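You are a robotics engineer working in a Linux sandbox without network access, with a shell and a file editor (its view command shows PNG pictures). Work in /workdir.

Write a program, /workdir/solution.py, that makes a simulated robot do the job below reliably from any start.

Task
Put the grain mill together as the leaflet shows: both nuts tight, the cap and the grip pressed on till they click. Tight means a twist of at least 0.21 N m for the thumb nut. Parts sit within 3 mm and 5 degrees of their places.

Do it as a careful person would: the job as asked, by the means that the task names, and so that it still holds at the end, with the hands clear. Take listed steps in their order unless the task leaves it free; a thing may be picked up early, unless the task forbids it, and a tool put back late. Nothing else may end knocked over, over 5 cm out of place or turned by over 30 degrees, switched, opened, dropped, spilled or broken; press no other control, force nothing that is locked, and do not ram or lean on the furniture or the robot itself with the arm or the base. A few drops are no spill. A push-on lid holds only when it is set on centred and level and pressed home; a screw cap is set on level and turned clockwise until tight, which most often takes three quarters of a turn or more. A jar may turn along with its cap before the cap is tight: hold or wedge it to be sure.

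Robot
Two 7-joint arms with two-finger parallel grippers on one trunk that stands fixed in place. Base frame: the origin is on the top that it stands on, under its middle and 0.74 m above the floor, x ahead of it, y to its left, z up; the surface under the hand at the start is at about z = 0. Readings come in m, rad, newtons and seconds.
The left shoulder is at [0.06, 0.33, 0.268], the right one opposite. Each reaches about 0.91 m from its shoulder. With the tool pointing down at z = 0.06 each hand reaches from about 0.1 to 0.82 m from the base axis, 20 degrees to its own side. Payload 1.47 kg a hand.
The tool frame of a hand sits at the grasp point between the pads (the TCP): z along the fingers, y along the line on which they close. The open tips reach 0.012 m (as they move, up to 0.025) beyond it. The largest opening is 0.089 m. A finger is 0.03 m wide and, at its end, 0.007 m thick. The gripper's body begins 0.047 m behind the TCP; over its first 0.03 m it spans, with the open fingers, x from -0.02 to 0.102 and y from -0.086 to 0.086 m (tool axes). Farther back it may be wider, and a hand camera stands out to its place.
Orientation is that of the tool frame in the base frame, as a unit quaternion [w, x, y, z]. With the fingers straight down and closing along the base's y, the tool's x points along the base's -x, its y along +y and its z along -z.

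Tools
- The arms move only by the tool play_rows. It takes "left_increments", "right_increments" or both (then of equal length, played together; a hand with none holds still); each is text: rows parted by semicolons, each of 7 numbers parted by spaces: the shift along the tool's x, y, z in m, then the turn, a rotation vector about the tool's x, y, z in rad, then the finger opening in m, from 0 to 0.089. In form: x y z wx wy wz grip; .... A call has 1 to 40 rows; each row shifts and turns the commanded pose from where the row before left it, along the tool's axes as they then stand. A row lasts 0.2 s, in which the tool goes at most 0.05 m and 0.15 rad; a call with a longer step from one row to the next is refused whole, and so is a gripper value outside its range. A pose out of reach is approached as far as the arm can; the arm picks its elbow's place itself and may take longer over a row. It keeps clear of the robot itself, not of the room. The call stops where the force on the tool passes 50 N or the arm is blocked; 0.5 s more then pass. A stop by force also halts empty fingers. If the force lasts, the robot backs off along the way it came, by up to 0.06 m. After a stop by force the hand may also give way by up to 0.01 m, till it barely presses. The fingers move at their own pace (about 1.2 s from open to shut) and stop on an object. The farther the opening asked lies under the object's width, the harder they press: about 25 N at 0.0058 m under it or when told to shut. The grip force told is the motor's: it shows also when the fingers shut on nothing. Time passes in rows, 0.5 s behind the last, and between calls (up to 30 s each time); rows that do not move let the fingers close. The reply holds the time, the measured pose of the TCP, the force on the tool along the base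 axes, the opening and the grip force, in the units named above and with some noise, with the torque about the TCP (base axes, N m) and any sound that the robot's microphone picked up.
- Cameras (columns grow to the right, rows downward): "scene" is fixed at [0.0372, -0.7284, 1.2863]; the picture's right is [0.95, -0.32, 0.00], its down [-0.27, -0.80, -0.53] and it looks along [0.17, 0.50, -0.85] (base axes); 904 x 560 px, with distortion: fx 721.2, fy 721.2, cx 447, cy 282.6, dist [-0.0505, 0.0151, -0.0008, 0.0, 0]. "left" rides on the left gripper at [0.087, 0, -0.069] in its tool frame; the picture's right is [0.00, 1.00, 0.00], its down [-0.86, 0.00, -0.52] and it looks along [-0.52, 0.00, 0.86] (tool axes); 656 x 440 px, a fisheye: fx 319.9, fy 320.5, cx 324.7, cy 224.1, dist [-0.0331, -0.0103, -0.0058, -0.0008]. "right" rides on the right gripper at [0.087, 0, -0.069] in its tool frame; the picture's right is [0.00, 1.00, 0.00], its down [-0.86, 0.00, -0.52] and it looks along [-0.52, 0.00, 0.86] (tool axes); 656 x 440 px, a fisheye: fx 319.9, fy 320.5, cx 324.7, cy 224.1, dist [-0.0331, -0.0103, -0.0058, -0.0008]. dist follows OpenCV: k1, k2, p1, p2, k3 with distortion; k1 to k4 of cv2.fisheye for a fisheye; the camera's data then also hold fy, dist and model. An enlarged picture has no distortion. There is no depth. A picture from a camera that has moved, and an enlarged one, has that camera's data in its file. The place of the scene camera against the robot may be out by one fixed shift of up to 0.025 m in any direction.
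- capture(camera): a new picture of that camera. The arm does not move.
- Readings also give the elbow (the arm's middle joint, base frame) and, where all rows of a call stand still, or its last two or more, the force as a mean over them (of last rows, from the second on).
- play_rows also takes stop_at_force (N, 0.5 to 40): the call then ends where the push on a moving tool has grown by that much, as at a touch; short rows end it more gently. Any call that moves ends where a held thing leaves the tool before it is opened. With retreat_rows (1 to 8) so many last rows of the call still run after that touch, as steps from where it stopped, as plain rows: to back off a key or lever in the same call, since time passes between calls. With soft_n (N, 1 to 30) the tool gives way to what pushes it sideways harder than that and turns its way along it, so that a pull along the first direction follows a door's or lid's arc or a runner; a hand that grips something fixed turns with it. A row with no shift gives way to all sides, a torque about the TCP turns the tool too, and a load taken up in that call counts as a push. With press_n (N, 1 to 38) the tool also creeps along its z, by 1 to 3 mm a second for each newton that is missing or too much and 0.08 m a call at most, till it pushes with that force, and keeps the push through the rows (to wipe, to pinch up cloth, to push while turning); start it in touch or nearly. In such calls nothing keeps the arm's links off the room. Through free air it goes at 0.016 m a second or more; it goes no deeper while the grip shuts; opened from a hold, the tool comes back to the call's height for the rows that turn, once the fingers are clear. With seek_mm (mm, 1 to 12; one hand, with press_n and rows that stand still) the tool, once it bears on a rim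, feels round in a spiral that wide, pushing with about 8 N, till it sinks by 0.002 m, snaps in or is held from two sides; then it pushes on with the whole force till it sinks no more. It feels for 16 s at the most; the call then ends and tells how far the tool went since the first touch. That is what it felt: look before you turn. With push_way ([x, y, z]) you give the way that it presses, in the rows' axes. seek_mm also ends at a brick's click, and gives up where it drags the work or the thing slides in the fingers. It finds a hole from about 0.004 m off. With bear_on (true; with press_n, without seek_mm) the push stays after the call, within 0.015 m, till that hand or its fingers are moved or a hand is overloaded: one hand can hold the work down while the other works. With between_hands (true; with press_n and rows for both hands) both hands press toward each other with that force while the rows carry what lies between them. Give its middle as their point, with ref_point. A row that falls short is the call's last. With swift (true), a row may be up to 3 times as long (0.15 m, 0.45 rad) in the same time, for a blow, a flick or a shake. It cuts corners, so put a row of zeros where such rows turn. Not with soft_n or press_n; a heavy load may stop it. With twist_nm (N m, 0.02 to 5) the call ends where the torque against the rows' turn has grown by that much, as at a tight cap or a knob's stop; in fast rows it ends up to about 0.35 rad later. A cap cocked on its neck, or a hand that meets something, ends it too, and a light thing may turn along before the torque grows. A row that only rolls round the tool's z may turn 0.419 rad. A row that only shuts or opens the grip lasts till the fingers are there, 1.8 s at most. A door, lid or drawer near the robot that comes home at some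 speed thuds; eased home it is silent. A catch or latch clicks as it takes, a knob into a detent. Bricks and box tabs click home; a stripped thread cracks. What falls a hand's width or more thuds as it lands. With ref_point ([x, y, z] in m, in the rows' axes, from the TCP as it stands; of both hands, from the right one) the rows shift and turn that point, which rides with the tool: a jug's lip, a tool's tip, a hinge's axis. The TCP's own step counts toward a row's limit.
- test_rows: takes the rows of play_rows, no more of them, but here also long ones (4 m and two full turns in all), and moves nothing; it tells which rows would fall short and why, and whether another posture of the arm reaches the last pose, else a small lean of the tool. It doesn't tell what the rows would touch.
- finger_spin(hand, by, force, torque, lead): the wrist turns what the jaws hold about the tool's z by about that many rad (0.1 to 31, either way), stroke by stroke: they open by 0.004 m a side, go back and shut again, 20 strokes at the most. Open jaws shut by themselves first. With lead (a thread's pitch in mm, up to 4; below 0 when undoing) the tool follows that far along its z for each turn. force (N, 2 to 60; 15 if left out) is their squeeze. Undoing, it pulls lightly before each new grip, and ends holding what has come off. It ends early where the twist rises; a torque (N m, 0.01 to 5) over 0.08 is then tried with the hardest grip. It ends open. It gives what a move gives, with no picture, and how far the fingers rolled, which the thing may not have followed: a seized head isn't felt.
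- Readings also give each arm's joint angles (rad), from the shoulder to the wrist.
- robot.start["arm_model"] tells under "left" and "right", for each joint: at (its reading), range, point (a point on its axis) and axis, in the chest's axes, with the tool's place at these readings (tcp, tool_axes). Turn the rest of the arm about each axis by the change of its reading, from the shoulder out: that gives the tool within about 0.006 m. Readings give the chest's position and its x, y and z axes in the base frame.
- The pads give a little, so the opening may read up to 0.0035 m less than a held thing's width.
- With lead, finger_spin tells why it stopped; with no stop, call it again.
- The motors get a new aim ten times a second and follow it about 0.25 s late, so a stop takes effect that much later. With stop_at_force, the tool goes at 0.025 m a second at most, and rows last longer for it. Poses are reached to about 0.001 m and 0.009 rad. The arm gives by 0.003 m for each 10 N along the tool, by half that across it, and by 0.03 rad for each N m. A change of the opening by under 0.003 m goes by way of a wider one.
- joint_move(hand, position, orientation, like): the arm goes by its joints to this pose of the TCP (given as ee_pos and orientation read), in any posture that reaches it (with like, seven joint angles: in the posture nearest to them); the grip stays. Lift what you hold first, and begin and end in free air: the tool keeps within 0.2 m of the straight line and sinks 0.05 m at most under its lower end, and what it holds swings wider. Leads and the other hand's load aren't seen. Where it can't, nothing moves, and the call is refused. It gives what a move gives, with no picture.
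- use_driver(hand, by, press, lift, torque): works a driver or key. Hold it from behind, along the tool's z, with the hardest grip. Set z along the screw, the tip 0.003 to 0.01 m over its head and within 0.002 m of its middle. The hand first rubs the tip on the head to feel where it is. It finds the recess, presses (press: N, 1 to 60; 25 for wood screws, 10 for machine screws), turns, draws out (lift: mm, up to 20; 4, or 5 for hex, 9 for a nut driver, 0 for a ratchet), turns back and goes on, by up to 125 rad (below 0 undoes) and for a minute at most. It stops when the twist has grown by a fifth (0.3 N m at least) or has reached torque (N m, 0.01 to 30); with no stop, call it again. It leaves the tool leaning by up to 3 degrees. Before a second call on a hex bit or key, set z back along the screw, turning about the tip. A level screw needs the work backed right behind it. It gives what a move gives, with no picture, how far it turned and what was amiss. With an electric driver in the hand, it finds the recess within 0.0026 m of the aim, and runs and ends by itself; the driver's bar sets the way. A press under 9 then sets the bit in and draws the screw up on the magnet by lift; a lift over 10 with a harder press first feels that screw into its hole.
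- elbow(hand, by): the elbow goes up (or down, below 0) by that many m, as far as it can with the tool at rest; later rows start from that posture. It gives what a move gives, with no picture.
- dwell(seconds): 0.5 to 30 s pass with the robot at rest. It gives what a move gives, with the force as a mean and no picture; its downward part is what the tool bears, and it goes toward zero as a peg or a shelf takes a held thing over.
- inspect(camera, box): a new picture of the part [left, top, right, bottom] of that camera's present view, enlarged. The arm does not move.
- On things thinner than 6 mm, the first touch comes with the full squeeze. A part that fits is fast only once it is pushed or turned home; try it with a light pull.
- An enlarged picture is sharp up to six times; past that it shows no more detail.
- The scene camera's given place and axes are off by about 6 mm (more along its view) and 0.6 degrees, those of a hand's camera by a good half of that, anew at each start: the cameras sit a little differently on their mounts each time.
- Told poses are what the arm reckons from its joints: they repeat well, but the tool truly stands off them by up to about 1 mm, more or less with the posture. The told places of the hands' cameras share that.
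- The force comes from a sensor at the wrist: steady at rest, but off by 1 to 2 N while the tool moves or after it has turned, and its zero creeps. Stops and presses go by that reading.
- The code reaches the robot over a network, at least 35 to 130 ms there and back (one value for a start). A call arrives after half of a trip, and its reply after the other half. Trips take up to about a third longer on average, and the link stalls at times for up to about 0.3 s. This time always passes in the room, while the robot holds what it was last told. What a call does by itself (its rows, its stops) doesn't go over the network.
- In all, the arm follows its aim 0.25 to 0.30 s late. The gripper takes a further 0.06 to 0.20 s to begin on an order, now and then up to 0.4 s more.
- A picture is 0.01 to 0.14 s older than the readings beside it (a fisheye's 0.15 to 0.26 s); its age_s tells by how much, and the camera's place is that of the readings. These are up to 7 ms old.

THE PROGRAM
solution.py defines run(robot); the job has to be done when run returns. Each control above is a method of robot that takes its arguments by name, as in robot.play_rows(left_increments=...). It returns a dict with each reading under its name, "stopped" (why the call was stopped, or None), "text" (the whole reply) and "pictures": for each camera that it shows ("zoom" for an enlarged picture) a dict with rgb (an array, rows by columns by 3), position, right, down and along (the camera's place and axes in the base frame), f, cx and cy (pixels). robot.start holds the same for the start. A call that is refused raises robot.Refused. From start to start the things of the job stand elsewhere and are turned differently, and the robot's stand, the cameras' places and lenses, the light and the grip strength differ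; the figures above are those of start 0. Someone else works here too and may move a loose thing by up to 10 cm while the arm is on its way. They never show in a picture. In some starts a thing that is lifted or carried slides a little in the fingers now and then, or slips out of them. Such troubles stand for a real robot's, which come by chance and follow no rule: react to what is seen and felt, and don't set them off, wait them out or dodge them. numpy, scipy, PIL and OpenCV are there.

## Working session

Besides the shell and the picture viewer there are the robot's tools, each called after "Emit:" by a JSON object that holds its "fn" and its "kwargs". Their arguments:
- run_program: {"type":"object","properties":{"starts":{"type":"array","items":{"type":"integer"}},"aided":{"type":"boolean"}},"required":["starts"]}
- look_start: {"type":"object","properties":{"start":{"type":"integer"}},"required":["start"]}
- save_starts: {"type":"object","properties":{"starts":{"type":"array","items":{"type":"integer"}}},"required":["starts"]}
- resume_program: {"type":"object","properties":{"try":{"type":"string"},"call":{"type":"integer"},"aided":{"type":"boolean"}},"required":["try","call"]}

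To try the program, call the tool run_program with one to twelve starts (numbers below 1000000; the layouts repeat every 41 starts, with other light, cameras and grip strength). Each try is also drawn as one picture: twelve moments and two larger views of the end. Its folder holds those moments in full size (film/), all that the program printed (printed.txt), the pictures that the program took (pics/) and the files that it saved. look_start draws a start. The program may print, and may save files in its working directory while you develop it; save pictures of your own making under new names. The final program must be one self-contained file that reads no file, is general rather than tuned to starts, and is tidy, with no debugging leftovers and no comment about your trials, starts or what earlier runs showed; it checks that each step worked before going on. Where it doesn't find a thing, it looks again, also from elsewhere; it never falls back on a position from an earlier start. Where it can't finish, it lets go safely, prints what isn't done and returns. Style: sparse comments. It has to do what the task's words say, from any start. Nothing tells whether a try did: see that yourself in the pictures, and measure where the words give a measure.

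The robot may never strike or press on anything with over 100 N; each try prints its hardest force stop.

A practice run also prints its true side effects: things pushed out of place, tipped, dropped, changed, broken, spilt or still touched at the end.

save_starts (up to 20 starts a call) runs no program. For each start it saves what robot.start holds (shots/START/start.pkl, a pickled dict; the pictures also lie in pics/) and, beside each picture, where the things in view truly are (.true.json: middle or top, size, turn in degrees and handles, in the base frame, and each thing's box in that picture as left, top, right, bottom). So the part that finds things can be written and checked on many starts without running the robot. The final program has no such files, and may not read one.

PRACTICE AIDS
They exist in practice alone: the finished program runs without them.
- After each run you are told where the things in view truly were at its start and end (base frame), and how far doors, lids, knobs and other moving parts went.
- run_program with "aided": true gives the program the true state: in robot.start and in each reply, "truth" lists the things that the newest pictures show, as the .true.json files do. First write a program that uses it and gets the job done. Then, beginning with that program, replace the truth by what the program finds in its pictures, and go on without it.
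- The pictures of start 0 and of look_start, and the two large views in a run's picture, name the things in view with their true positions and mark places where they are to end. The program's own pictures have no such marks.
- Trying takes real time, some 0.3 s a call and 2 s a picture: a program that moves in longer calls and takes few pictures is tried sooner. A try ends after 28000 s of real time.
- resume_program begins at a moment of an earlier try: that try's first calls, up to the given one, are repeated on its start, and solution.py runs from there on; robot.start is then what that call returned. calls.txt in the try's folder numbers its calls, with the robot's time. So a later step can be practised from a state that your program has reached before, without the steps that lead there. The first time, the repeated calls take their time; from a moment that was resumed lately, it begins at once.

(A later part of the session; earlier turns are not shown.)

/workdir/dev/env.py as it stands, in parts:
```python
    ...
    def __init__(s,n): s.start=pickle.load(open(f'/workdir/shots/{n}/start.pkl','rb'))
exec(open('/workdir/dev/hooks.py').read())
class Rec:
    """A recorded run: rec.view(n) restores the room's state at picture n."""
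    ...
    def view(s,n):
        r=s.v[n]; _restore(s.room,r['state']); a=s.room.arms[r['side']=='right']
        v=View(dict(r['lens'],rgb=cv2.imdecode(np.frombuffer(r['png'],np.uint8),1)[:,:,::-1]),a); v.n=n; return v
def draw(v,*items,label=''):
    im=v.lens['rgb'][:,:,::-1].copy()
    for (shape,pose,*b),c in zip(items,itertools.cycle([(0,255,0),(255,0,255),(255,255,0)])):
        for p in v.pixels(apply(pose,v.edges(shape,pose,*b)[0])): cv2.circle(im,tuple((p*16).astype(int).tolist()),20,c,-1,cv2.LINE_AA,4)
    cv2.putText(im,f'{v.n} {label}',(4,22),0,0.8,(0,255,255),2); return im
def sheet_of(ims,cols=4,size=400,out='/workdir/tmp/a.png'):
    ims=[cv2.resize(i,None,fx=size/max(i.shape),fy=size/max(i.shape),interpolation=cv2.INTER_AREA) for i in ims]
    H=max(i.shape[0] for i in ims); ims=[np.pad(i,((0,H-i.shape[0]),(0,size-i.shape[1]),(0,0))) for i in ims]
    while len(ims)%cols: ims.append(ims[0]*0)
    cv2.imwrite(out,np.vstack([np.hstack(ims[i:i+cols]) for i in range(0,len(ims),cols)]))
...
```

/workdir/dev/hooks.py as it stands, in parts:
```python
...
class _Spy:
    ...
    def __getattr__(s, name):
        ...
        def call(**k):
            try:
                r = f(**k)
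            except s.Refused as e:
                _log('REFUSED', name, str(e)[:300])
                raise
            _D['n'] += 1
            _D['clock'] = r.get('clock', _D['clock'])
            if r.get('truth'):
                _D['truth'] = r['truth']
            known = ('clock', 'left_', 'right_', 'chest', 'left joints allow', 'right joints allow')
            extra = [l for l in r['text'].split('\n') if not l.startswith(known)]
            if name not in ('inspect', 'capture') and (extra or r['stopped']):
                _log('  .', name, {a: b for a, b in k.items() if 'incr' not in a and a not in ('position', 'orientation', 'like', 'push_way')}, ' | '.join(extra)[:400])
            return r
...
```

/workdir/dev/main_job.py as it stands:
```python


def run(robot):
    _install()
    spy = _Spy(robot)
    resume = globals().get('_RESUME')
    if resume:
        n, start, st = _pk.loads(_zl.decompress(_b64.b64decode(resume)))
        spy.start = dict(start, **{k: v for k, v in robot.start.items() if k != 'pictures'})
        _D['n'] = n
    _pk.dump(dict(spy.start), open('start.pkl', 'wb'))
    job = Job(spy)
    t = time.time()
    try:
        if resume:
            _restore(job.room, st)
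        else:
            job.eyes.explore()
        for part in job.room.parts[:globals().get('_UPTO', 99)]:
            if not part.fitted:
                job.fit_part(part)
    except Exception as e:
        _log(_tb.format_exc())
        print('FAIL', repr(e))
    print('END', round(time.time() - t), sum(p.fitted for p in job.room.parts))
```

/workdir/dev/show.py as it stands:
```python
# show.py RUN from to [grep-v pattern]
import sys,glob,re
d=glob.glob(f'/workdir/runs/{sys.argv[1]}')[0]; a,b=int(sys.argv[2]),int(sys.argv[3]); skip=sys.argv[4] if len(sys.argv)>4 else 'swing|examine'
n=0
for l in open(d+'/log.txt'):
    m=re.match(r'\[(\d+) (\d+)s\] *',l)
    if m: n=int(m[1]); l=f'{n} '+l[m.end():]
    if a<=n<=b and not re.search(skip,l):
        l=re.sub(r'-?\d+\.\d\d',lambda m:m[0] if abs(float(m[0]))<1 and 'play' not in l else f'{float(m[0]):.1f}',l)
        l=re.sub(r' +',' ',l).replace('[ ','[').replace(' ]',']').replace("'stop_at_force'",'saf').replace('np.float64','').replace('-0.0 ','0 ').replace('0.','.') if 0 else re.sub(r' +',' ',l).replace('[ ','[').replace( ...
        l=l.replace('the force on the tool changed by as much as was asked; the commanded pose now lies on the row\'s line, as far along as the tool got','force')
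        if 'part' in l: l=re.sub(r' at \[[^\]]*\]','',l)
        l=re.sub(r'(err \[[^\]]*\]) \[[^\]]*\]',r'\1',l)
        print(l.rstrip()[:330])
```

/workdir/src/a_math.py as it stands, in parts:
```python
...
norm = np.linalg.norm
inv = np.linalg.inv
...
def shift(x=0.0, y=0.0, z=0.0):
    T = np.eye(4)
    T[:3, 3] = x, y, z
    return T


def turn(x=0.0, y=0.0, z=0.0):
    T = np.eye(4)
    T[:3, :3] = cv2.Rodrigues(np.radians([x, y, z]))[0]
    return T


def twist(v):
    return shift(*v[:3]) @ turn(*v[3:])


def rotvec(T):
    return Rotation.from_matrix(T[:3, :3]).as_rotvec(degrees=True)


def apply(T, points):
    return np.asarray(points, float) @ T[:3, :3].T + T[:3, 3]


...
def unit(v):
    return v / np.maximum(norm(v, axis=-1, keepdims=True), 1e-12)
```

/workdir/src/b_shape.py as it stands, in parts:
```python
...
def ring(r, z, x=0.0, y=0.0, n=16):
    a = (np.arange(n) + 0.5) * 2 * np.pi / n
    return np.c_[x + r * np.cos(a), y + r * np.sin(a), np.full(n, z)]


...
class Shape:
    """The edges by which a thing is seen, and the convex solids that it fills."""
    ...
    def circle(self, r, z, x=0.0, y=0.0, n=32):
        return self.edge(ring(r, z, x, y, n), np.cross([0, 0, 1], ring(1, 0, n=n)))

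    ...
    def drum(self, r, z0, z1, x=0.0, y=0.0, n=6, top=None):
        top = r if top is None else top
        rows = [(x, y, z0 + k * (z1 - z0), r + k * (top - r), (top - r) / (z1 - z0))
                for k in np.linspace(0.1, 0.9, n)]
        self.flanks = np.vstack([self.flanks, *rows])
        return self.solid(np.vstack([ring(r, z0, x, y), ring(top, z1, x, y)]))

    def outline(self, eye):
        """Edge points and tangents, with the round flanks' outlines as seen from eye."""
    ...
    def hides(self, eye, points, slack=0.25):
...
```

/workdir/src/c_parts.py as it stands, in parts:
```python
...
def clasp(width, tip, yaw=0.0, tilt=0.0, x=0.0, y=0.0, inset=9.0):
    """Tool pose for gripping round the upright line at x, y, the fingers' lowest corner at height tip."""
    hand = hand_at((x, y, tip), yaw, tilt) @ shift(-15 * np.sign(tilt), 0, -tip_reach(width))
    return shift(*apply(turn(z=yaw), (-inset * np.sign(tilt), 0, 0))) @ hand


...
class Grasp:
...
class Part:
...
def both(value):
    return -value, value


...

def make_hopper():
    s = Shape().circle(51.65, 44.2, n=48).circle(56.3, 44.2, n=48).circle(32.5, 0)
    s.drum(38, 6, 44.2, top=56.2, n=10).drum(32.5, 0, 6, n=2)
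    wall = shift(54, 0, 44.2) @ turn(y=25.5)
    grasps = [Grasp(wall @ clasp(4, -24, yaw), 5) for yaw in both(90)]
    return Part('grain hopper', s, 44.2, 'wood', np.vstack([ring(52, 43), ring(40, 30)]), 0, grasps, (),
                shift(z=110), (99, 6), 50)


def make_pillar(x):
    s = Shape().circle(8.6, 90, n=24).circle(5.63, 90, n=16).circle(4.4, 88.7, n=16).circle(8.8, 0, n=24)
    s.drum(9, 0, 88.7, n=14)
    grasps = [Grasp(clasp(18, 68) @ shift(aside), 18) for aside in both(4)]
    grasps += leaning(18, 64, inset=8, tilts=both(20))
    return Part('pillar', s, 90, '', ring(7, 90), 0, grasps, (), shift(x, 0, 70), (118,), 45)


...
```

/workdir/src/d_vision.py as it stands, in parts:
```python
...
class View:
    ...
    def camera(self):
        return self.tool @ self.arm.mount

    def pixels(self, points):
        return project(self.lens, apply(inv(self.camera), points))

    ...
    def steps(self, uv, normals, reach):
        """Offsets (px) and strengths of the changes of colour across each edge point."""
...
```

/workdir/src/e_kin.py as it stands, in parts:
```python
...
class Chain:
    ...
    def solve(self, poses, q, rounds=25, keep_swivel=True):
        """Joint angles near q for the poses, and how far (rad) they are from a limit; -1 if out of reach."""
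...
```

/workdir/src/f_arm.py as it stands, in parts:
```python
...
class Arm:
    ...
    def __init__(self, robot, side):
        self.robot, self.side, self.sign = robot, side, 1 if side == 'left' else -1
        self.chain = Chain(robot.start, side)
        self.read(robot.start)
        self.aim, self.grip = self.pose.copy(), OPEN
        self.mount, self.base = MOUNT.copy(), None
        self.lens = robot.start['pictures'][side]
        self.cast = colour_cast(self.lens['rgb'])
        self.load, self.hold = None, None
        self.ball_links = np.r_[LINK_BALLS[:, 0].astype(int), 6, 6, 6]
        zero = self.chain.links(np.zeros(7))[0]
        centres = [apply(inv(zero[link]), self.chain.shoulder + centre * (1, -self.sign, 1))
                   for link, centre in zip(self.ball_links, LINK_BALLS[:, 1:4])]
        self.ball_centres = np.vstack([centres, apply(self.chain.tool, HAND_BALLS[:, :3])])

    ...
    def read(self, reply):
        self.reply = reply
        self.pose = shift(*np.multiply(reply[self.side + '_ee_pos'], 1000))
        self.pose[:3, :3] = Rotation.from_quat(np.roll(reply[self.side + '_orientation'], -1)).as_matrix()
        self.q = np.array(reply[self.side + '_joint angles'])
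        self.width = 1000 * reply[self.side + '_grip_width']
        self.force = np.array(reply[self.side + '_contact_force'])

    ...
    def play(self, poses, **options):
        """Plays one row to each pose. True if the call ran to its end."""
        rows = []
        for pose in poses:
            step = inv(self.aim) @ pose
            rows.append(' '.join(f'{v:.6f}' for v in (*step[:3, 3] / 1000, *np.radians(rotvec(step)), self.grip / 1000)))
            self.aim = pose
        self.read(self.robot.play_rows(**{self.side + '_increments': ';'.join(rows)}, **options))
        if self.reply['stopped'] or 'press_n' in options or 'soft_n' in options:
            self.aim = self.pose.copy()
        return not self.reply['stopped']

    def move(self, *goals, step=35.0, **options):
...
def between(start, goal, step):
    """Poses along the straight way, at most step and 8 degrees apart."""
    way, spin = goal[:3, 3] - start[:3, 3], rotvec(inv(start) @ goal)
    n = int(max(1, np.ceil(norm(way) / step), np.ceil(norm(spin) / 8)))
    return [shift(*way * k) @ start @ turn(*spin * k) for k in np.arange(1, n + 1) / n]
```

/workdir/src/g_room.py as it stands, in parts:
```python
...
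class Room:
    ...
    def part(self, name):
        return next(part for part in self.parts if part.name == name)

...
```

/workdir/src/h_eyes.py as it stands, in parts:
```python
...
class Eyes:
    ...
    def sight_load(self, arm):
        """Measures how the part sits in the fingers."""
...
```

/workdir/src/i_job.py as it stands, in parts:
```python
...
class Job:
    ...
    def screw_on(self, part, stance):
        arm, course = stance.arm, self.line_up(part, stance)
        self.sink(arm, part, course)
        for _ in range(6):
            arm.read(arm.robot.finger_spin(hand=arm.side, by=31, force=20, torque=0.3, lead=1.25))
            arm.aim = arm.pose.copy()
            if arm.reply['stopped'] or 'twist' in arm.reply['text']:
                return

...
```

View /workdir/tmp/a.png

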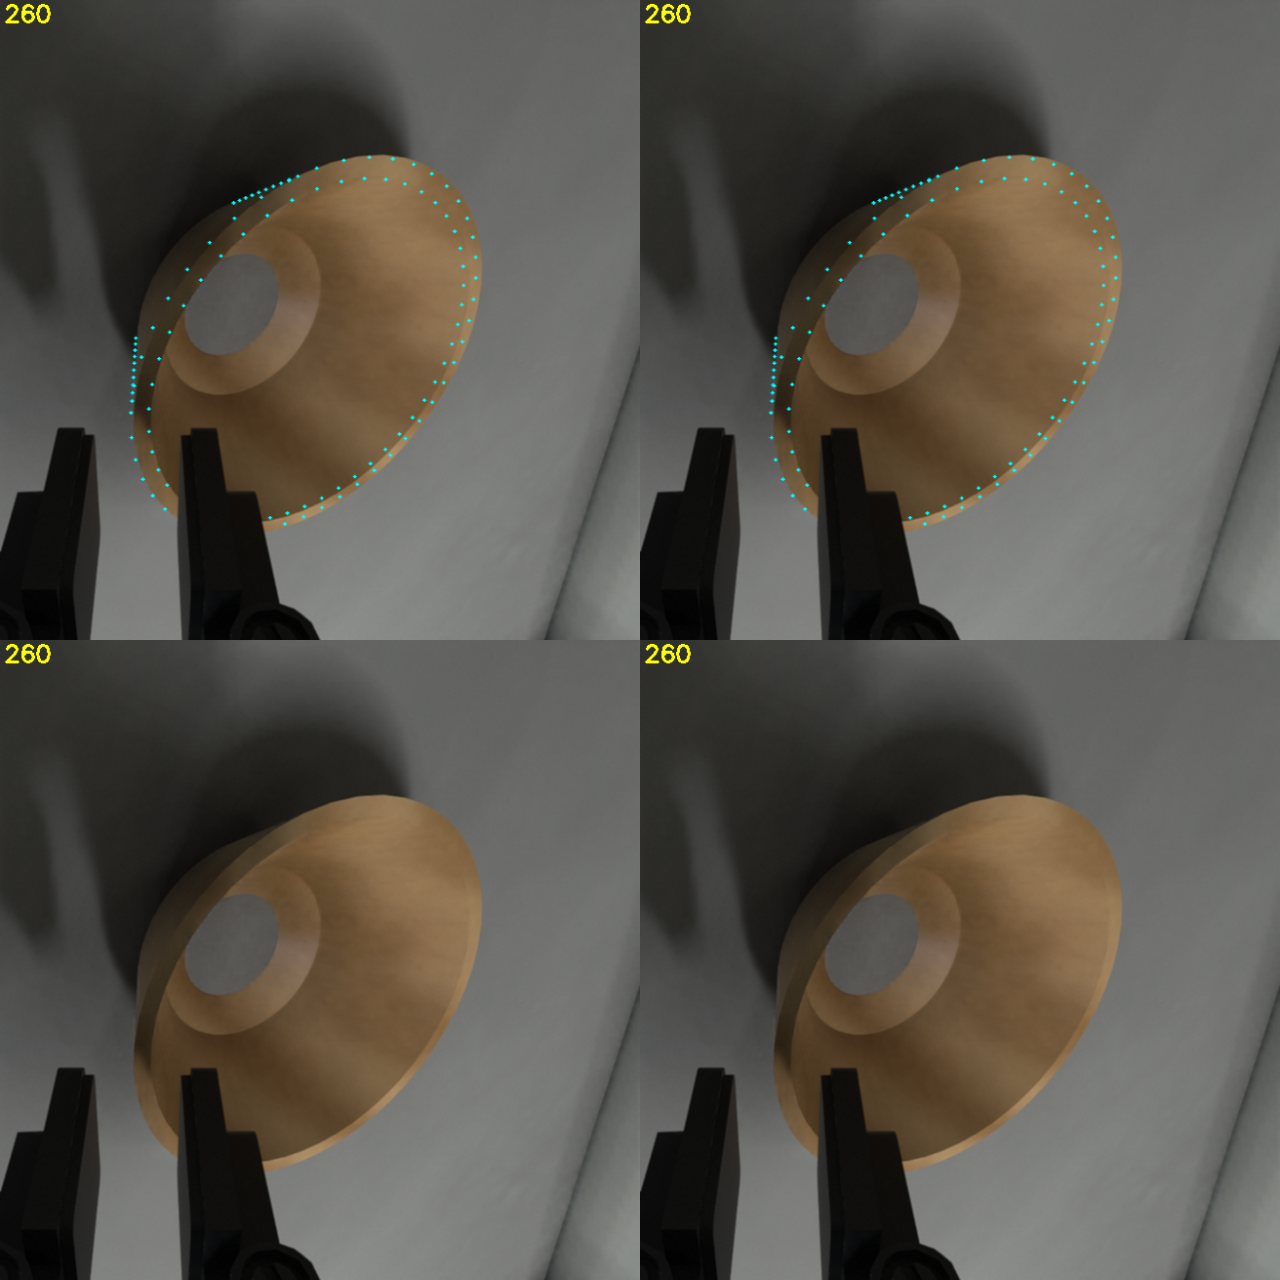

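```bash
cd /workdir && cat > dev/dims.py <<'E'
exec(open('/workdir/dev/env.py').read())
import copy
def frozen(rec,n):
    v=rec.view(n); a=copy.copy(v.arm); v.arm=a; v.things=[(t.shape,t.pose,t) for t in (rec.room.mill,rec.room.rack,*rec.room.parts) if t.pose is not None]; return v
def dims(groups,shapefn,P,free,widths=(2,1.5,1,0.7,0.5,0.4,0.3,0.2,0.2,0.2),spread=(3,3,0.1,0.05,0.05,0.01),play=0.15,name=None):
    """groups: (views, pose)"""
    P=dict(P); n=len(free); nv=sum(len(g[0]) for g in groups); x=np.zeros(n+6*len(groups)+3*nv); sp=np.r_[np.full(n,5.),np.tile(spread,len(groups)),np.full(3*nv,play)]
    def geo(x,gi,v,vi):
        Q=dict(P); 
        for k,d in zip(free,x): Q[k]+=d
        s=Shape(); s.solid=lambda p:s; s=shapefn(Q,s); pose=shift(*x[n+6*len(groups)+3*vi:][:3])@groups[gi][1]@twist(x[n+6*gi:][:6])
        p,t,ok=s.outline(apply(inv(pose),v.camera[:3,3])); return v.pixels(apply(pose,p)),v.pixels(apply(pose,p+0.1*t)),ok,Q,pose,p
    for w in widths:
        H=np.diag(sp**-2.); g=-x/sp**2; vi=0; info=[]; ims=[]
        for gi,(views,_) in enumerate(groups):
            for v in views:
                uv,u2,ok,Q,pose,p=geo(x,gi,v,vi); S=shapefn(Q,Shape()); eye=v.camera[:3,3]
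                ok=ok&((uv>4)&(uv<v.size-5)).all(1)
                for so,pl in [(S,pose),(v.fingers,v.tool),*[(a,b) for a,b,t in v.things if t.name!=name and t is not v.arm.load]]: ok&=~so.hides(apply(inv(pl),eye),apply(inv(pl)@pose,p))
                nn=unit(u2-uv)[:,::-1]*(1,-1); scale=v.lens['f']/norm(eye-pose[:3,3]); sg=max(1,w*scale)
                off,st=v.steps(uv[ok],nn[ok],int(2.5*sg)+1); W=st*np.exp(-.5*(off/sg)**2); e=off[np.arange(len(W)),W.argmax(1)]; W=W.max(1)
                J=np.zeros((len(x),ok.sum()))
                for i in [*range(n),*range(n+6*gi,n+6*gi+6),*range(n+6*len(groups)+3*vi,n+6*len(groups)+3*vi+3)]:
                    J[i]=((geo(x+0.01*np.eye(len(x))[i],gi,v,vi)[0]-uv)*nn).sum(1)[ok]/0.01
                T=W/max(sg,0.3*scale)**2; H+=(J*T)@J.T; g+=(J*T)@e; info.append(round(float(W.mean()),2)); vi+=1; ims.append(draw(v,(S,pose)))
        x+=np.linalg.solve(H,g)
    print({k:round(float(P[k]+d),2) for k,d in zip(free,x)},info); print(x[n:]); sheet_of(ims,3,520)
E
cat > tmp/m5.py <<'E'
exec(open('/workdir/dev/dims.py').read())
def zooms(rec,name):
    out=[]
    last=max(rec.v); 
    for n in sorted(rec.v):
        rec.view(n); p=rec.room.part(name)
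        if p.pose is not None: return prev,p.pose
        prev=n
def sf(P,s):
    s.circle(P['ri'],P['zi'],n=64).circle(P['ro'],P['zo'],n=64).drum(P['rb'],P['zb'],P['zo'],top=P['ro'],n=10).circle(P['rb'],P['zb'])
    return s.circle(32.5,0).drum(32.5,0,6,n=2)
G=[]
r=Rec('008_start0'); n,pose=zooms(r,'grain hopper'); G.append(([frozen(r,k) for k in (n,258,260)],shift(547.3,459.5)))
dims(G,sf,dict(ri=52,zi=46,ro=56,zo=44,rb=38,zb=6),['ri','zi','ro','zo','rb'],name='grain hopper')
E
python tmp/m5.py
```

```text
{'ri': 51.3, 'zi': 46.74, 'ro': 55.89, 'zo': 46.73, 'rb': 36.53} [0.93, 0.95, 0.84]
[-0.52  0.05  0.04 -0.02 -0.01  0.   -0.24  0.23  0.09  0.01 -0.44  0.04  0.23  0.21 -0.04]
```

View /workdir/tmp/a.png

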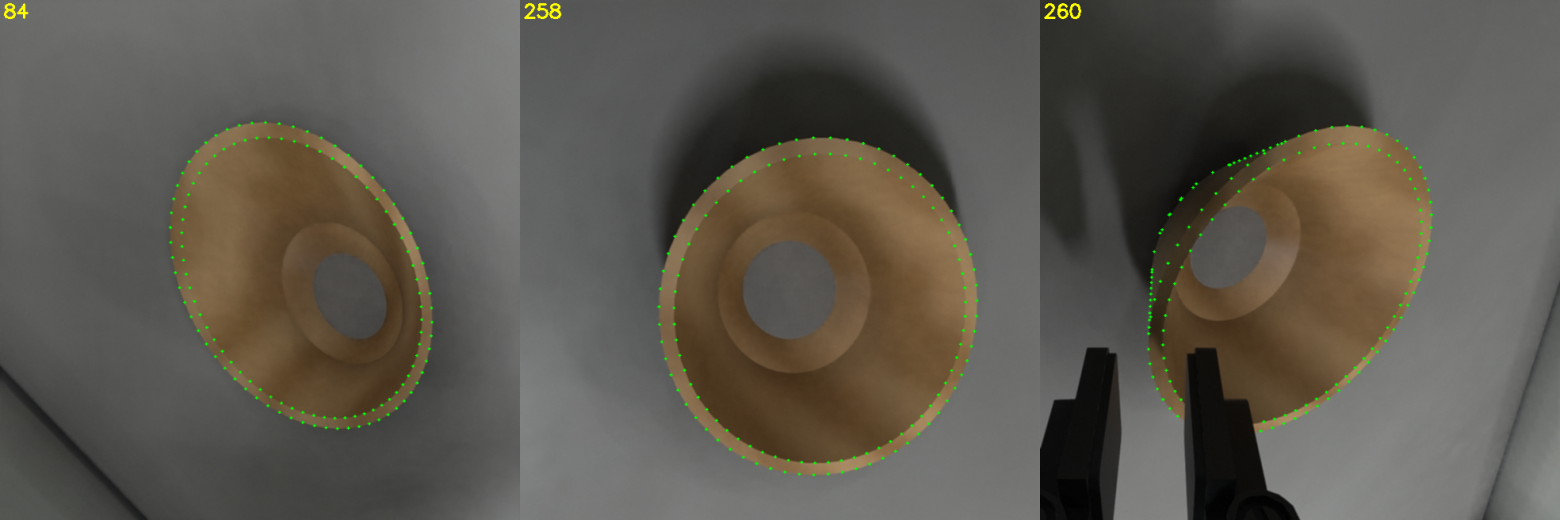

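```bash
cd /workdir && grep -E "play|swing|=====" runs/008_start0/log.txt | awk -F'err' '{print substr($1,1,62) $2}' | sed -E 's/ +/ /g; s/part.*//; s/stop_at_force/saf/' | sed -n '45,110p' | cut -c1-140
```

```text
[107 163s] play right 9 {'saf': 6} True at [184.1 [-0.02 -0.51 0.33] [ 0.15 0.13 -0.06] F [ 0.2 -0.1 0.5] w 0.0
[108 168s] play right 22 {'saf': 5} True at [255.4 [-0.22 0.12 0.71] [ 0.15 0.13 -0.06] F [-0.6 0.2 0. ] w 0.0
[109 169s] play right 1 {} True at [243.6 34.1 46.5] [-0.02 -0.57 0.52] [ 0.15 0.01 -0.05] F [ 0.1 0.2 -0.2] w 0.0
[110 170s] play right 2 {} True at [243.3 34.7 116.3] [-0.32 0.03 0.32] [0.26 0.01 0.06] F [ 0.6 0. -0.3] w 0.0
[112 172s] play right 5 {} True at [243.5 34.7 275.4] [-0.12 0.03 0.4 ] [ 0.26 -0.1 -0.17] F [-0.5 0.1 -0.3] w 88.9
[113 172s] ===== bearing bush
[114 176s] swing right True [ 427. -302. 337.] q [ 0.09 -0.
[115 178s] swing right True [ 260. -580. 390.] q [-0.88 -0.
[116 180s] swing left True [363. 210. 298.] q [ 0.35 -0.53 
[118 183s] play left 7 {} True at [363.3 209.1 82.7] [ 0.47 -0.18 -0.46] [-0.13 0.33 0.18] F [-0.1 -0.1 -0.1] w 33.7
[120 187s] play left 13 {'saf': 6} True at [363.1 [ 0.46 0.02 -0.09] [-0.19 0.17 0.18] F [0. 0.1 0.2] w 33.7
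[121 188s] play left 1 {} True at [363.2 208.9 38.1] [ 0.56 -0.08 -0.09] [-0.19 0.17 0.18] F [0.1 0. 0.2] w 22.0
[122 191s] play left 11 {} True at [362.8 209.7 297.4] [ 0.16 0.72 -0.68] [-0.19 0.17 0.18] F [-0.1 -0.1 -0.2] w 22.0 
[123 195s] swing left True [358. 35. 298.] q [ 0.83 -0.2 -
[126 199s] play left 5 {} True at [358. 34. 128.3] [ 0.3 -0.67 0.04] [ 0.06 -0.05 0.23] F [-0.1 -0.5 0.2] w 22.0 
[129 204s] . play_rows {'saf': 5} stopped in row 2
[129 204s] play left 20 {'saf': 5} False at [357.6 [-0.13 -0.34 3.2 ] [ 0.07 -0.02 0.3 ] F [ 0.2 -0.1 0. ] w 22.0 
[130 206s] play left 1 {} True at [357.6 34.4 87.8] [ 0. 0. -0.1] [ 0. 0. -0.23] F [ 0.1 0.3 -0.3] w 34.1
[131 207s] play left 5 {} True at [357.7 34.6 133.5] [0.09 0.29 0.6 ] [ 0. 0. -0.23] F [ 0.3 0.3 -0.2] w 34.1
[133 210s] play left 5 {} True at [357.7 34.9 274.9] [ 0.09 0.59 -0.1 ] [-0.1 -0.13 -0.23] F [ 0.1 0.1 -0.1] w 88.4
[134 210s] ===== bed stone
[135 214s] swing left True [348. 469. 390.] q [-0.45 -0.51 
[136 216s] swing right True [ 530. -238. 372.] q [ 0.08 0.
[137 218s] swing right True [269. 247. 284.] q [ 1.25 0.51 
[139 221s] play right 7 {} True at [268.9 247.3 69.9] [ 0.4 -0.24 0.68] [ 0.03 0.15 -0.11] F [-0.4 0.8 -0.3] w 69.5
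[141 224s] play right 12 {'saf': 6} True at [269.2 [-0.1 -0.14 0.16] [-0.08 0.19 0.05] F [0.1 0.1 0.2] w 69.5
[142 226s] play right 1 {} True at [269.2 247.4 25.7] [-0.1 -0.24 0.26] [-0.08 0.19 0.05] F [0. 0.1 0.5] w 58.1
[143 229s] play right 11 {} True at [269.3 247.2 284.6] [ 0. -0.44 0.56] [-0.08 0.19 0.05] F [ 0. 0.2 -1. ] w 58.1 
[144 232s] swing right True [358. 35. 284.] q [ 0.93 -0.02 
[147 234s] play right 5 {} True at [358.3 34.4 128.1] [ 0.42 -0.31 0.75] [0.01 0.12 0.27] F [ 1.2 2.7 -1.9] w 58.1 
[150 240s] . play_rows {'saf': 5} stopped in row 2
[150 240s] play right 22 {'saf': 5} False at [357. [0.28 0.5 2.7 ] [ 0.02 0. -0.13] F [0.2 0. 0.5] w 58.1 
[151 242s] play right 1 {} True at [357.8 35. 87.6] [0. 0. 0.] [-0. 0. -0.] F [ 0.1 -0.3 0.3] w 70.4
[152 243s] play right 5 {} True at [357.3 34.7 133. ] [-0.52 -0.21 0.4 ] [-0. 0. -0.] F [-0.1 -0.1 0.2] w 70.4
[154 245s] play right 5 {} True at [356.9 34.5 275.1] [-0.92 -0.41 0.1 ] [-0. 0. -0.] F [0. 0.2 0.3] w 88.9
[155 245s] ===== spindle
[156 249s] swing right True [ 404. -146. 406.] q [ 0.49 -0.
[158 251s] play right 6 {} True at [ 404.3 -145.5 202.1] [-0.36 -0.17 -0.59] [ 0.06 0.12 -0.13] F [-0.2 -0.8 0.4] w 18.7
[160 254s] play right 12 {'saf': 6} True at [ 403. [-0.74 0.11 0.23] [ 0.27 0.07 -0.03] F [ 0.1 -0.1 -0.2] w 18.7
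[161 256s] play right 1 {} True at [ 403.8 -144.5 157.9] [-0.44 0.21 0.23] [-0.22 -0.06 -0.03] F [ 0.7 0. -0.1] w 6.8
[162 259s] play right 12 {} True at [ 403.6 -144.8 404.9] [-0.64 -0.09 -0.88] [-0.28 0.35 -0.03] F [ 0. -0.1 -1.2] w 6.8 
[163 261s] swing right True [358. 35. 407.] q [ 0.63 0.01 
[166 264s] play right 5 {} True at [357.8 35.6 249.7] [-0.24 0.57 0.44] [ 0.01 -0.07 0.06] F [ 0. 0.2 -1.1] w 6.8 
[169 271s] . play_rows {'saf': 5} stopped in row 2
[169 271s] play right 23 {'saf': 5} False at [358. [-0.14 1.11 4. ] [-0.13 0.33 -0.02] F [-0.1 0.3 0.3] w 6.8 
[170 272s] play right 1 {} True at [357.7 35.5 197.9] [-0.3 -1. -0.2] [-0. -0. -0.08] F [0.1 0.4 0.2] w 19.1
[171 274s] play right 5 {} True at [357.7 35.7 242.8] [-0.49 -1.12 -0.3 ] [ 0.08 -0.24 0.08] F [ 0.1 0.4 -0.2] w 19.1
[173 276s] play right 2 {} True at [357.6 35.6 283.1] [-0.59 -1.22 0. ] [ 0.33 -0.32 0.08] F [-0.2 0. 0.2] w 88.9
[174 276s] ===== runner stone
[175 280s] swing right True [ 457. -344. 347.] q [-0.17 -0.
[176 281s] swing right True [ 260. -580. 390.] q [-0.89 -0.
[177 284s] swing left True [476. 174. 287.] q [ 0.07 -0.16 
[179 287s] play left 7 {} True at [477.1 172.3 64. ] [ 0.11 0.25 -0.38] [ 0.06 -0. -0.26] F [0.7 0.6 0.3] w 69.5
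[181 290s] play left 12 {'saf': 6} True at [475.5 [-0.11 -0.54 -0.45] [ 0.1 -0.05 -0.06] F [0. 0. 0.] w 69.5
[182 292s] play left 1 {} True at [475.4 146.5 27.5] [-0.21 -0.44 -0.35] [ 0.08 -0.07 -0.14] F [-0.2 0.1 0.6] w 57.2
[183 294s] play left 11 {} True at [475.5 147.3 287.4] [-0.11 0.36 0.07] [ 0.08 -0.07 -0.14] F [ 0.2 0. -1.6] w 57.2 
[184 296s] swing left True [367. 35. 309.] q [0.55 0.24 0.0
[188 299s] play left 2 {} True at [366.6 34.3 264. ] [-0.01 -0.37 0.19] [ 0.07 0.09 -0.14] F [ 0.1 0.1 -1.6] w 57.2 
[191 309s] play left 40 {'saf': 5} True at [366. [-0.21 -0.56 -1.42] [0.05 0.13 0.09] F [-0.3 0.2 -1.6] w 57.2 
[192 314s] . play_rows {'saf': 5} stopped in row 2
[192 314s] play left 23 {'saf': 5} False at [366.5 [ 0.24 -0.47 3.58] [0.05 0.13 0.09] F [-0.3 0.1 0.4] w 57.2 
[193 315s] play left 1 {} True at [366.5 34.8 108. ] [0. 0. 0.] [ 0. -0. 0.] F [0. 0.1 0.1] w 69.5
[194 317s] play left 5 {} True at [392.8 35.7 144.7] [ 0.55 0.82 -0.2 ] [-0.07 -0. 0.14] F [0.1 0.2 0. ] w 69.5
[196 319s] play left 4 {} True at [391.7 35.9 274.9] [-0.55 1.02 -0.1 ] [ 0.03 -0.11 0.11] F [-0.3 0.1 -0.2] w 88.9
[197 319s] ===== feed worm
[198 323s] swing left True [348. 469. 390.] q [-0.45 -0.5 
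```

```bash
cd /workdir && python - <<'E'
import re
p='src/c_parts.py'; s=open(p).read()
a=s.index('def make_hopper'); b=s.index('def make_pillar')
s=s[:a]+'''def make_hopper():
    s = Shape().circle(51.45, 46, n=48).circle(56, 46, n=48).circle(32.5, 0)
    s.drum(37, 6, 46, top=55.9, n=10).drum(32.5, 0, 6, n=2)
    wall = shift(51.3, 0, 46) @ turn(y=25.5)
    grasps = [Grasp(wall @ clasp(9, -24, yaw), 9) for yaw in both(90)]
    return Part('grain hopper', s, 46, 'wood', np.vstack([ring(52, 43), ring(40, 32)]), 0, grasps, (),
                shift(z=110), (99, 6), 50)


'''+s[b:]
open(p,'w').write(s)
p='src/f_arm.py'; s=open(p).read()
s=s.replace('''        rows = []
        for pose in poses:
            step = inv(self.aim) @ pose
            rows.append(' '.join(f'{v:.6f}' for v in (*step[:3, 3] / 1000, *np.radians(rotvec(step)), self.grip / 1000)))
            self.aim = pose
        self.read(self.robot.play_rows(**{self.side + '_increments': ';'.join(rows)}, **options))
        if self.reply['stopped'] or 'press_n' in options or 'soft_n' in options:
            self.aim = self.pose.copy()
        return not self.reply['stopped']
''','''        pairs = list(zip([self.aim, *poses], poses))
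        steps = [inv(a) @ b for a, b in pairs]
        rows = [(*step[:3, 3] / 1000, *np.radians(rotvec(step)), self.grip / 1000) for step in steps]
        text = ';'.join(' '.join(f'{value:.6f}' for value in row) for row in rows)
        self.read(self.robot.play_rows(**{self.side + '_increments': text}, **options))
        self.aim = poses[-1]
        if self.reply['stopped']:
            way = [pose for a, b in pairs for pose in (a, *between(a, b, 0.2))]
            self.aim = min(way, key=lambda pose: norm(pose - self.pose))
        if 'press_n' in options or norm(self.aim - self.pose) > 3:
            self.aim = self.pose.copy()
        return not self.reply['stopped']
''').replace("self.load, self.hold = None, None","self.load, self.hold, self.clamp = None, None, None")
open(p,'w').write(s)
p='src/i_job.py'; s=open(p).read()
s=s.replace('''        for _ in range(6):
            arm.read(arm.robot.finger_spin(hand=arm.side, by=31, force=20, torque=0.3, lead=1.25))
            arm.aim = arm.pose.copy()
''','''        for k in range(6):
            arm.read(arm.robot.finger_spin(hand=arm.side, by=12.6 if k == 0 else 31, force=20, torque=0.3, lead=1.25))
            arm.aim = arm.pose.copy()
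            self.eyes.sight_load(arm)
''')
open(p,'w').write(s)
p='dev/hooks.py'; s=open(p).read()
s=s.replace("' | '.join(extra)[:400])","' | '.join(extra)[:700], *((r[k['hand']+'_ee_pos'], r[k['hand']+'_grip_width'], r[k['hand']+'_ft_torque'], r[k['hand']+'_contact_force'], r['stopped'], [x for x in r if not x.startswith(known)]) if name == 'finger_spin' else ()))")
open(p,'w').write(s)
E
sed -i 's/\[:330\]/[:700]/' dev/show.py; python dev/resume.py 008_start0 256 && ./build.sh dev/hooks.py tmp/resume.py dev/main_job.py; sed -n '254,260p' runs/008_start0/calls.txt | cut -c1-150
```

```text
1553 solution.py
254 431.3 s inspect
255 432.9 s play_rows
256 433.2 s inspect
257 437.2 s joint_move
258 437.5 s inspect
259 439.7 s play_rows
260 440.0 s inspect
```

Emit:
{"fn": "resume_program", "kwargs": {"try": "008_start0", "call": 256, "aided": true}}

```text
start 0: the program ran to its end; ended at 827 s after 128 calls; force stops 0; side effects: none; picture: runs/009_start0/film.png
truly, at the start (base frame, m): meal drawer middle [0.659, 0.154, 0.019], turned 140.0 degrees; bearing bush middle [0.362, 0.209, 0.012], turned 72.0 degrees; bed stone middle [0.269, 0.247, 0.009], turned -148.0 degrees; spindle middle [0.405, -0.146, 0.09], turned -96.0 degrees; runner stone middle [0.475, 0.138, 0.01], turned 87.0 degrees; feed worm middle [0.475, 0.007, 0.011], turned -63.0 degrees; stone case middle [0.279, 0.468, 0.027], turned -35.0 degrees; grain hopper middle [0.547, 0.46, 0.023], turned 159.0 degrees; bridge bar middle [0.455, -0.237, 0.026], turned -96.0 degrees; pillar middle [0.396, -0.23, 0.053], turned -96.0 degrees; pillar middle [0.388, -0.305, 0.053], turned -96.0 degrees; crank middle [0.203, -0.235, 0.015], turned -20.0 degrees; thumb nut middle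 [0.077, -0.045, 0.008], turned -91.0 degrees; thumb nut middle [0.103, -0.24, 0.008], turned 94.0 degrees; spindle cap middle [0.388, -0.424, 0.008], turned 113.0 degrees; crank grip middle [0.531, -0.23, 0.025], turned 146.0 degrees
truly, at the end (base frame, m): meal drawer middle [0.342, 0.036, 0.027], turned -90.0 degrees; bearing bush middle [0.358, 0.035, 0.062], turned -138.0 degrees; bed stone middle [0.358, 0.035, 0.071], turned 90.0 degrees; spindle middle [0.357, 0.035, 0.13], turned -89.0 degrees; runner stone middle [0.358, 0.035, 0.091], turned 1.0 degrees; feed worm middle [0.357, 0.035, 0.112], turned -179.0 degrees; stone case middle [0.358, 0.034, 0.089], turned -90.0 degrees; grain hopper middle [0.358, 0.035, 0.131], turned 129.0 degrees; bridge bar middle [0.358, 0.036, 0.166], turned -90.0 degrees; pillar middle [0.358, 0.107, 0.115], turned -15.0 degrees; pillar middle [0.358, -0.036, 0.115], turned 165.0 degrees; crank middle [0.203, -0.235, 0.015], turned -20.0 degrees; thumb nut middle [0.152, -0.109, 0.008], turned -90.0 degrees; thumb nut middle [0.358, 0.107, 0.179], turned 60.0 degrees; spindle cap middle [0.388, -0.424, 0.008], turned 113.0 degrees; crank grip middle [0.531, -0.23, 0.025], turned 146.0 degrees
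FAIL Lost('it is no longer where it was')
END 602 12
```

```bash
cd /workdir && python dev/show.py 009_start0 256 400 'swing|examine|play \w+ \d+ \{\}|File|~~|\^\^|    '
```

```text
256 ===== grain hopper
256 PLAN grain hopper ('left', 0, (0.0), (0.7), 135, 105)
258 judge grain hopper 0.94 [1.7 0.22 -0.35] [0.02 -0.03 -0.]
258 track grain hopper (546.2 459.5 -0.29 h-135.0 l0.0)
260 judge grain hopper 0.84 [-0.73 0.37 0.69] [0.03 -0.01 -0.]
260 track grain hopper (547.0 459.7 0.40 h-135.0 l0.0)
261 play left 13 {saf: 6} True at [510.5 424. 47.] err [-0.1 0.7 0.2] F [0.4 0. 0.1] w 20.9
266 sight_load 0.64 [0.07 -0.89 0.45] [-0.41 -0.51 0.3] w 7.9
268 sight_mill 0.82 [-0.2 -0.15 0.13] [-0.02 -0.02 0.12]
269 sight_load 0.90 [-0.03 -0.91 0.84] [-1.1 0.01 -0.02] w 7.9
270 play left 40 {saf: 5} True err [0.6 0.1 -1.0] F [-0.1 -0.2 -0.5] w 7.9 part [-0.0 0.6 111.5] [0.1 -0.1 -75.0]
271 play left 5 {saf: 5} True err [0.5 -0.3 0.9] F [-0.6 0.7 3.6] w 7.9 part [0.2 0.5 107.5] [0.1 -0.0 -74.8]
276 ===== pillar
276 PLAN pillar ('right', 1, (0.6), (3.5), -171, -90)
279 judge pillar 0.88 [0.72 -0.04 -0.05] [0.08 -0.06 0.]
279 track pillar (394.9 -231.1 8.9 h-170.9 l0.1)
281 judge pillar 0.89 [-0.22 -0.19 -0.42] [-0.01 -0.09 0.]
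281 track pillar (395.1 -230.8 8.5 h-170.9 l0.2)
282 play right 12 {saf: 6} True at [399.3 -229.8 101.1] err [-0.0 0.2 -0.] F [0.1 -0.2 -0.1] w 29.9
287 sight_load 0.94 [-0.03 0.04 0.54] [0.28 0.13 -0.04] w 17.2
289 sight_mill 0.65 [-0.38 0.16 0.17] [0.03 0.02 0.1]
290 sight_load 0.94 [-0.12 0.07 0.59] [0.31 0.02 -0.06] w 17.2
291 play right 40 {saf: 5} True err [0.6 0.5 -0.7] F [0. 0. -0.7] w 17.2 part [-72.4 0.1 75.2] [-0.3 -0.1 -0.0]
292 . play_rows {saf: 5} stopped in row 7 (right hand): force
292 play right 7 {saf: 5} False err [0.4 0.5 2.8] F [-0.3 0. 0.5] w 17.2 part [-72.4 -0.1 70.3] [-0.3 -0.1 -0.0]
297 sight_fitted pillar 0.84 [-72.5 0.24 70.8] [0.01 -0.03 -0.03]
297 ===== pillar
297 PLAN pillar ('right', 1, (1.1), (2.9), -171, 90)
299 judge pillar 0.88 [0.1 -0.01 -0.12] [0.01 -0.07 0.]
299 track pillar (387.8 -305.6 8.9 h-170.9 l0.1)
301 judge pillar 0.87 [0.15 0.13 -0.42] [-0.03 -0.11 -0.]
301 track pillar (387.7 -305.7 8.5 h-170.9 l0.2)
302 play right 12 {saf: 6} True at [391.9 -304.7 101.4] err [-0.0 0.3 0.3] F [-0.1 -0.2 -0.2] w 29.7
307 sight_load 0.98 [0. -0.03 0.68] [-0.04 0.41 0.02] w 17.2
309 sight_mill 0.76 [-0.28 0.28 0.54] [0.05 -0.03 -0.02]
310 sight_load 0.96 [-0.2 -0.02 0.84] [-0.02 0.31 0.02] w 17.2
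311 play right 40 {saf: 5} True err [0.2 0.5 -0.3] F [-1.1 -2.6 0.3] w 17.2 part [71.5 0.0 72.1] [-0.1 -0.1 -179.9]
312 . play_rows {saf: 5} stopped in row 5 (right hand): force
312 play right 5 {saf: 5} False err [0.2 0.4 3.3] F [-0.3 -0.5 0.2] w 17.2 part [71.6 0.0 69.7] [-0.1 -0.1 -179.8]
317 sight_fitted pillar 0.85 [72.0 0.15 71.5] [-0.57 -0.03 -179.8]
317 ===== bridge bar
317 PLAN bridge bar ('right', 0, (0.1), (3.0), -96, -90)
319 judge bridge bar 0.90 [-0.22 -0.55 -0.65] [-0.02 0.48 0.21]
319 track bridge bar (454.8 -236.9 20.3 h-95.7 l0.4)
321 judge bridge bar 0.86 [-0.09 -0.11 -0.65] [0.01 -0.3 0.07]
321 track bridge bar (454.7 -236.8 19.7 h-95.7 l0.1)
322 play right 12 {saf: 6} True at [454.9 -236.9 41.8] err [0.2 -0.0 -0.4] F [0.2 -0.2 0.] w 36.1
328 sight_load 0.82 [0.11 -0.13 -0.14] [-0.03 -1.2 0.2] w 24.0
330 sight_mill 0.89 [0.1 -0.03 -0.19] [-0. -0. -0.03]
330 sight_fitted spindle 0.00 [0.1 -0.53 50.5] [0.06 0.01 0.88]
331 sight_load 0.88 [0.03 -0.11 0.] [-0.03 -0.45 0.26] w 24.0
332 play right 40 {saf: 5} True err [-0.0 0.4 0.6] F [-0.2 -0.2 -0.5] w 24.0 part [-0.3 -0. 159.3] [0.1 -0.1 -0.2]
333 play right 2 {saf: 5} True err [0.2 0.6 2.9] F [-0.7 -1. 3.2] w 24.0 part [-0.5 0.2 159.2] [0.1 -0.1 -0.4]
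338 sight_fitted bridge bar 0.76 [-0.66 -0.06 159.6] [0.05 -0.16 -0.17]
338 ===== thumb nut
338 PLAN thumb nut None
338 PLAN thumb nut ('right', 0, (0.4), (1.6), -20, -90)
340 judge thumb nut 0.83 [-0.57 -0.56 0.24] [0. -0.01 -0.]
340 track thumb nut (103.3 -239.2 0.38 h-135.0 l0.0)
342 judge thumb nut 0.74 [1.1 0.23 0.02] [-0.01 -0.02 0.]
342 track thumb nut (102.8 -240.1 0.40 h-135.0 l0.1)
343 play right 12 {saf: 6} True at [106.6 -235.1 31.] err [-0.6 0.6 0.5] F [0.1 0.1 0.1] w 40.5
345 . play_rows {} right hand out of reach, approached as far as the arm can: row 3 (row 3: the arm would meet the robot's body; short by 0.08 m and 0.0 rad)
347 sight_load 0.54 [-0.06 -0.05 0.27] [0.01 2.6 0.02] w 27.3
349 . play_rows {saf: 4} stopped in row 19 (right hand): force
352 PLAN thumb nut ('right', 0, (0.2), (1.6), 145, -90)
354 judge thumb nut 0.57 [0.55 0.02 0.22] [0.01 -0.01 -0.]
354 track thumb nut (164.7 74.7 0.17 h150.0 l0.0)
356 judge thumb nut 0.80 [-0.28 0.29 0.12] [-0. -0.01 -0.]
356 track thumb nut (164.8 74.3 0.29 h150.0 l0.0)
357 play right 12 {saf: 6} True at [164.7 74.8 25.9] err [-0.1 0.5 -0.8] F [0.4 -0.4 -0.1] w 40.5
362 sight_load 0.84 [0.65 0.01 -0.04] [0.04 0.03 -0.] w 27.9
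364 sight_mill 0.72 [-0.26 -0.12 0.37] [-0.02 0.04 -0.04]
365 sight_load 0.86 [0.78 0.03 -0.17] [0.09 0.01 0.] w 27.9
366 . play_rows {saf: 5} stopped in row 16 (right hand): force
366 play right 20 {saf: 5} False err [-0.2 0.5 10.4] F [-0.3 0.1 0.4] w 27.9 part [-72.4 -0.3 179.8] [-0.1 -0.2 -0.0]
367 . finger_spin {'hand': 'right', 'by': 12.6, 'force': 20, 'torque': 0.3, 'lead': 1.2} fingers rolled: 12.61 | strokes: 5 [0.3582, 0.1067, 0.2037] 0.042 [0.0, -0.03, -0.01] [-0.2, 0.0, 0.0] None ['stopped', 'text', 'fingers rolled', 'strokes', 'truth', 'pictures']
368 sight_load 0.85 [0.42 0.05 -0.53] [0.09 -0.09 0.] w 42.0
369 . finger_spin {'hand': 'right', 'by': 31, 'force': 20, 'torque': 0.3, 'lead': 1.2} fingers rolled: 15.92 | strokes: 6 [0.3581, 0.1068, 0.201] 0.042 [0.02, -0.06, -0.01] [-0.4, -0.1, -0.2] None ['stopped', 'text', 'fingers rolled', 'strokes', 'truth', 'pictures']
370 sight_load 0.86 [0.69 0.05 -0.35] [0.09 0.41 0.01] w 42.0
371 . finger_spin {'hand': 'right', 'by': 31, 'force': 20, 'torque': 0.3, 'lead': 1.2} fingers rolled: 9.74 | strokes: 7 | stopped: the twist at the wrist rose to the torque asked for [0.3582, 0.107, 0.1984] 0.0425 [0.02, -0.04, 0.0] [-0.2, -0.2, -0.1] the twist at the wrist rose to the torque asked for ['stopped', 'text', 'fingers rolled', 'strokes', 'truth', 'pictures']
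372 sight_load 0.79 [0.53 -0.06 -0.36] [0.05 0.01 -0.01] w 42.5
377 sight_fitted thumb nut 0.80 [-72.3 -0.24 172.3] [0.29 -0.32 10.6]
377 ===== thumb nut
377 PLAN thumb nut None
377 PLAN thumb nut ('left', 0, (0.0), (1.1), 80, 90)
382 judge thumb nut 0.78 [0.19 0.25 0.26] [-0. -0.01 0.]
382 track thumb nut (76.2 -45.4 0.38 h135.0 l0.0)
384 judge thumb nut 0.05 [-0.37 -0.78 -0.] [0. 0. -0.]
384 Traceback (most recent call last):
<run_path>.Lost: it is no longer where it was
```

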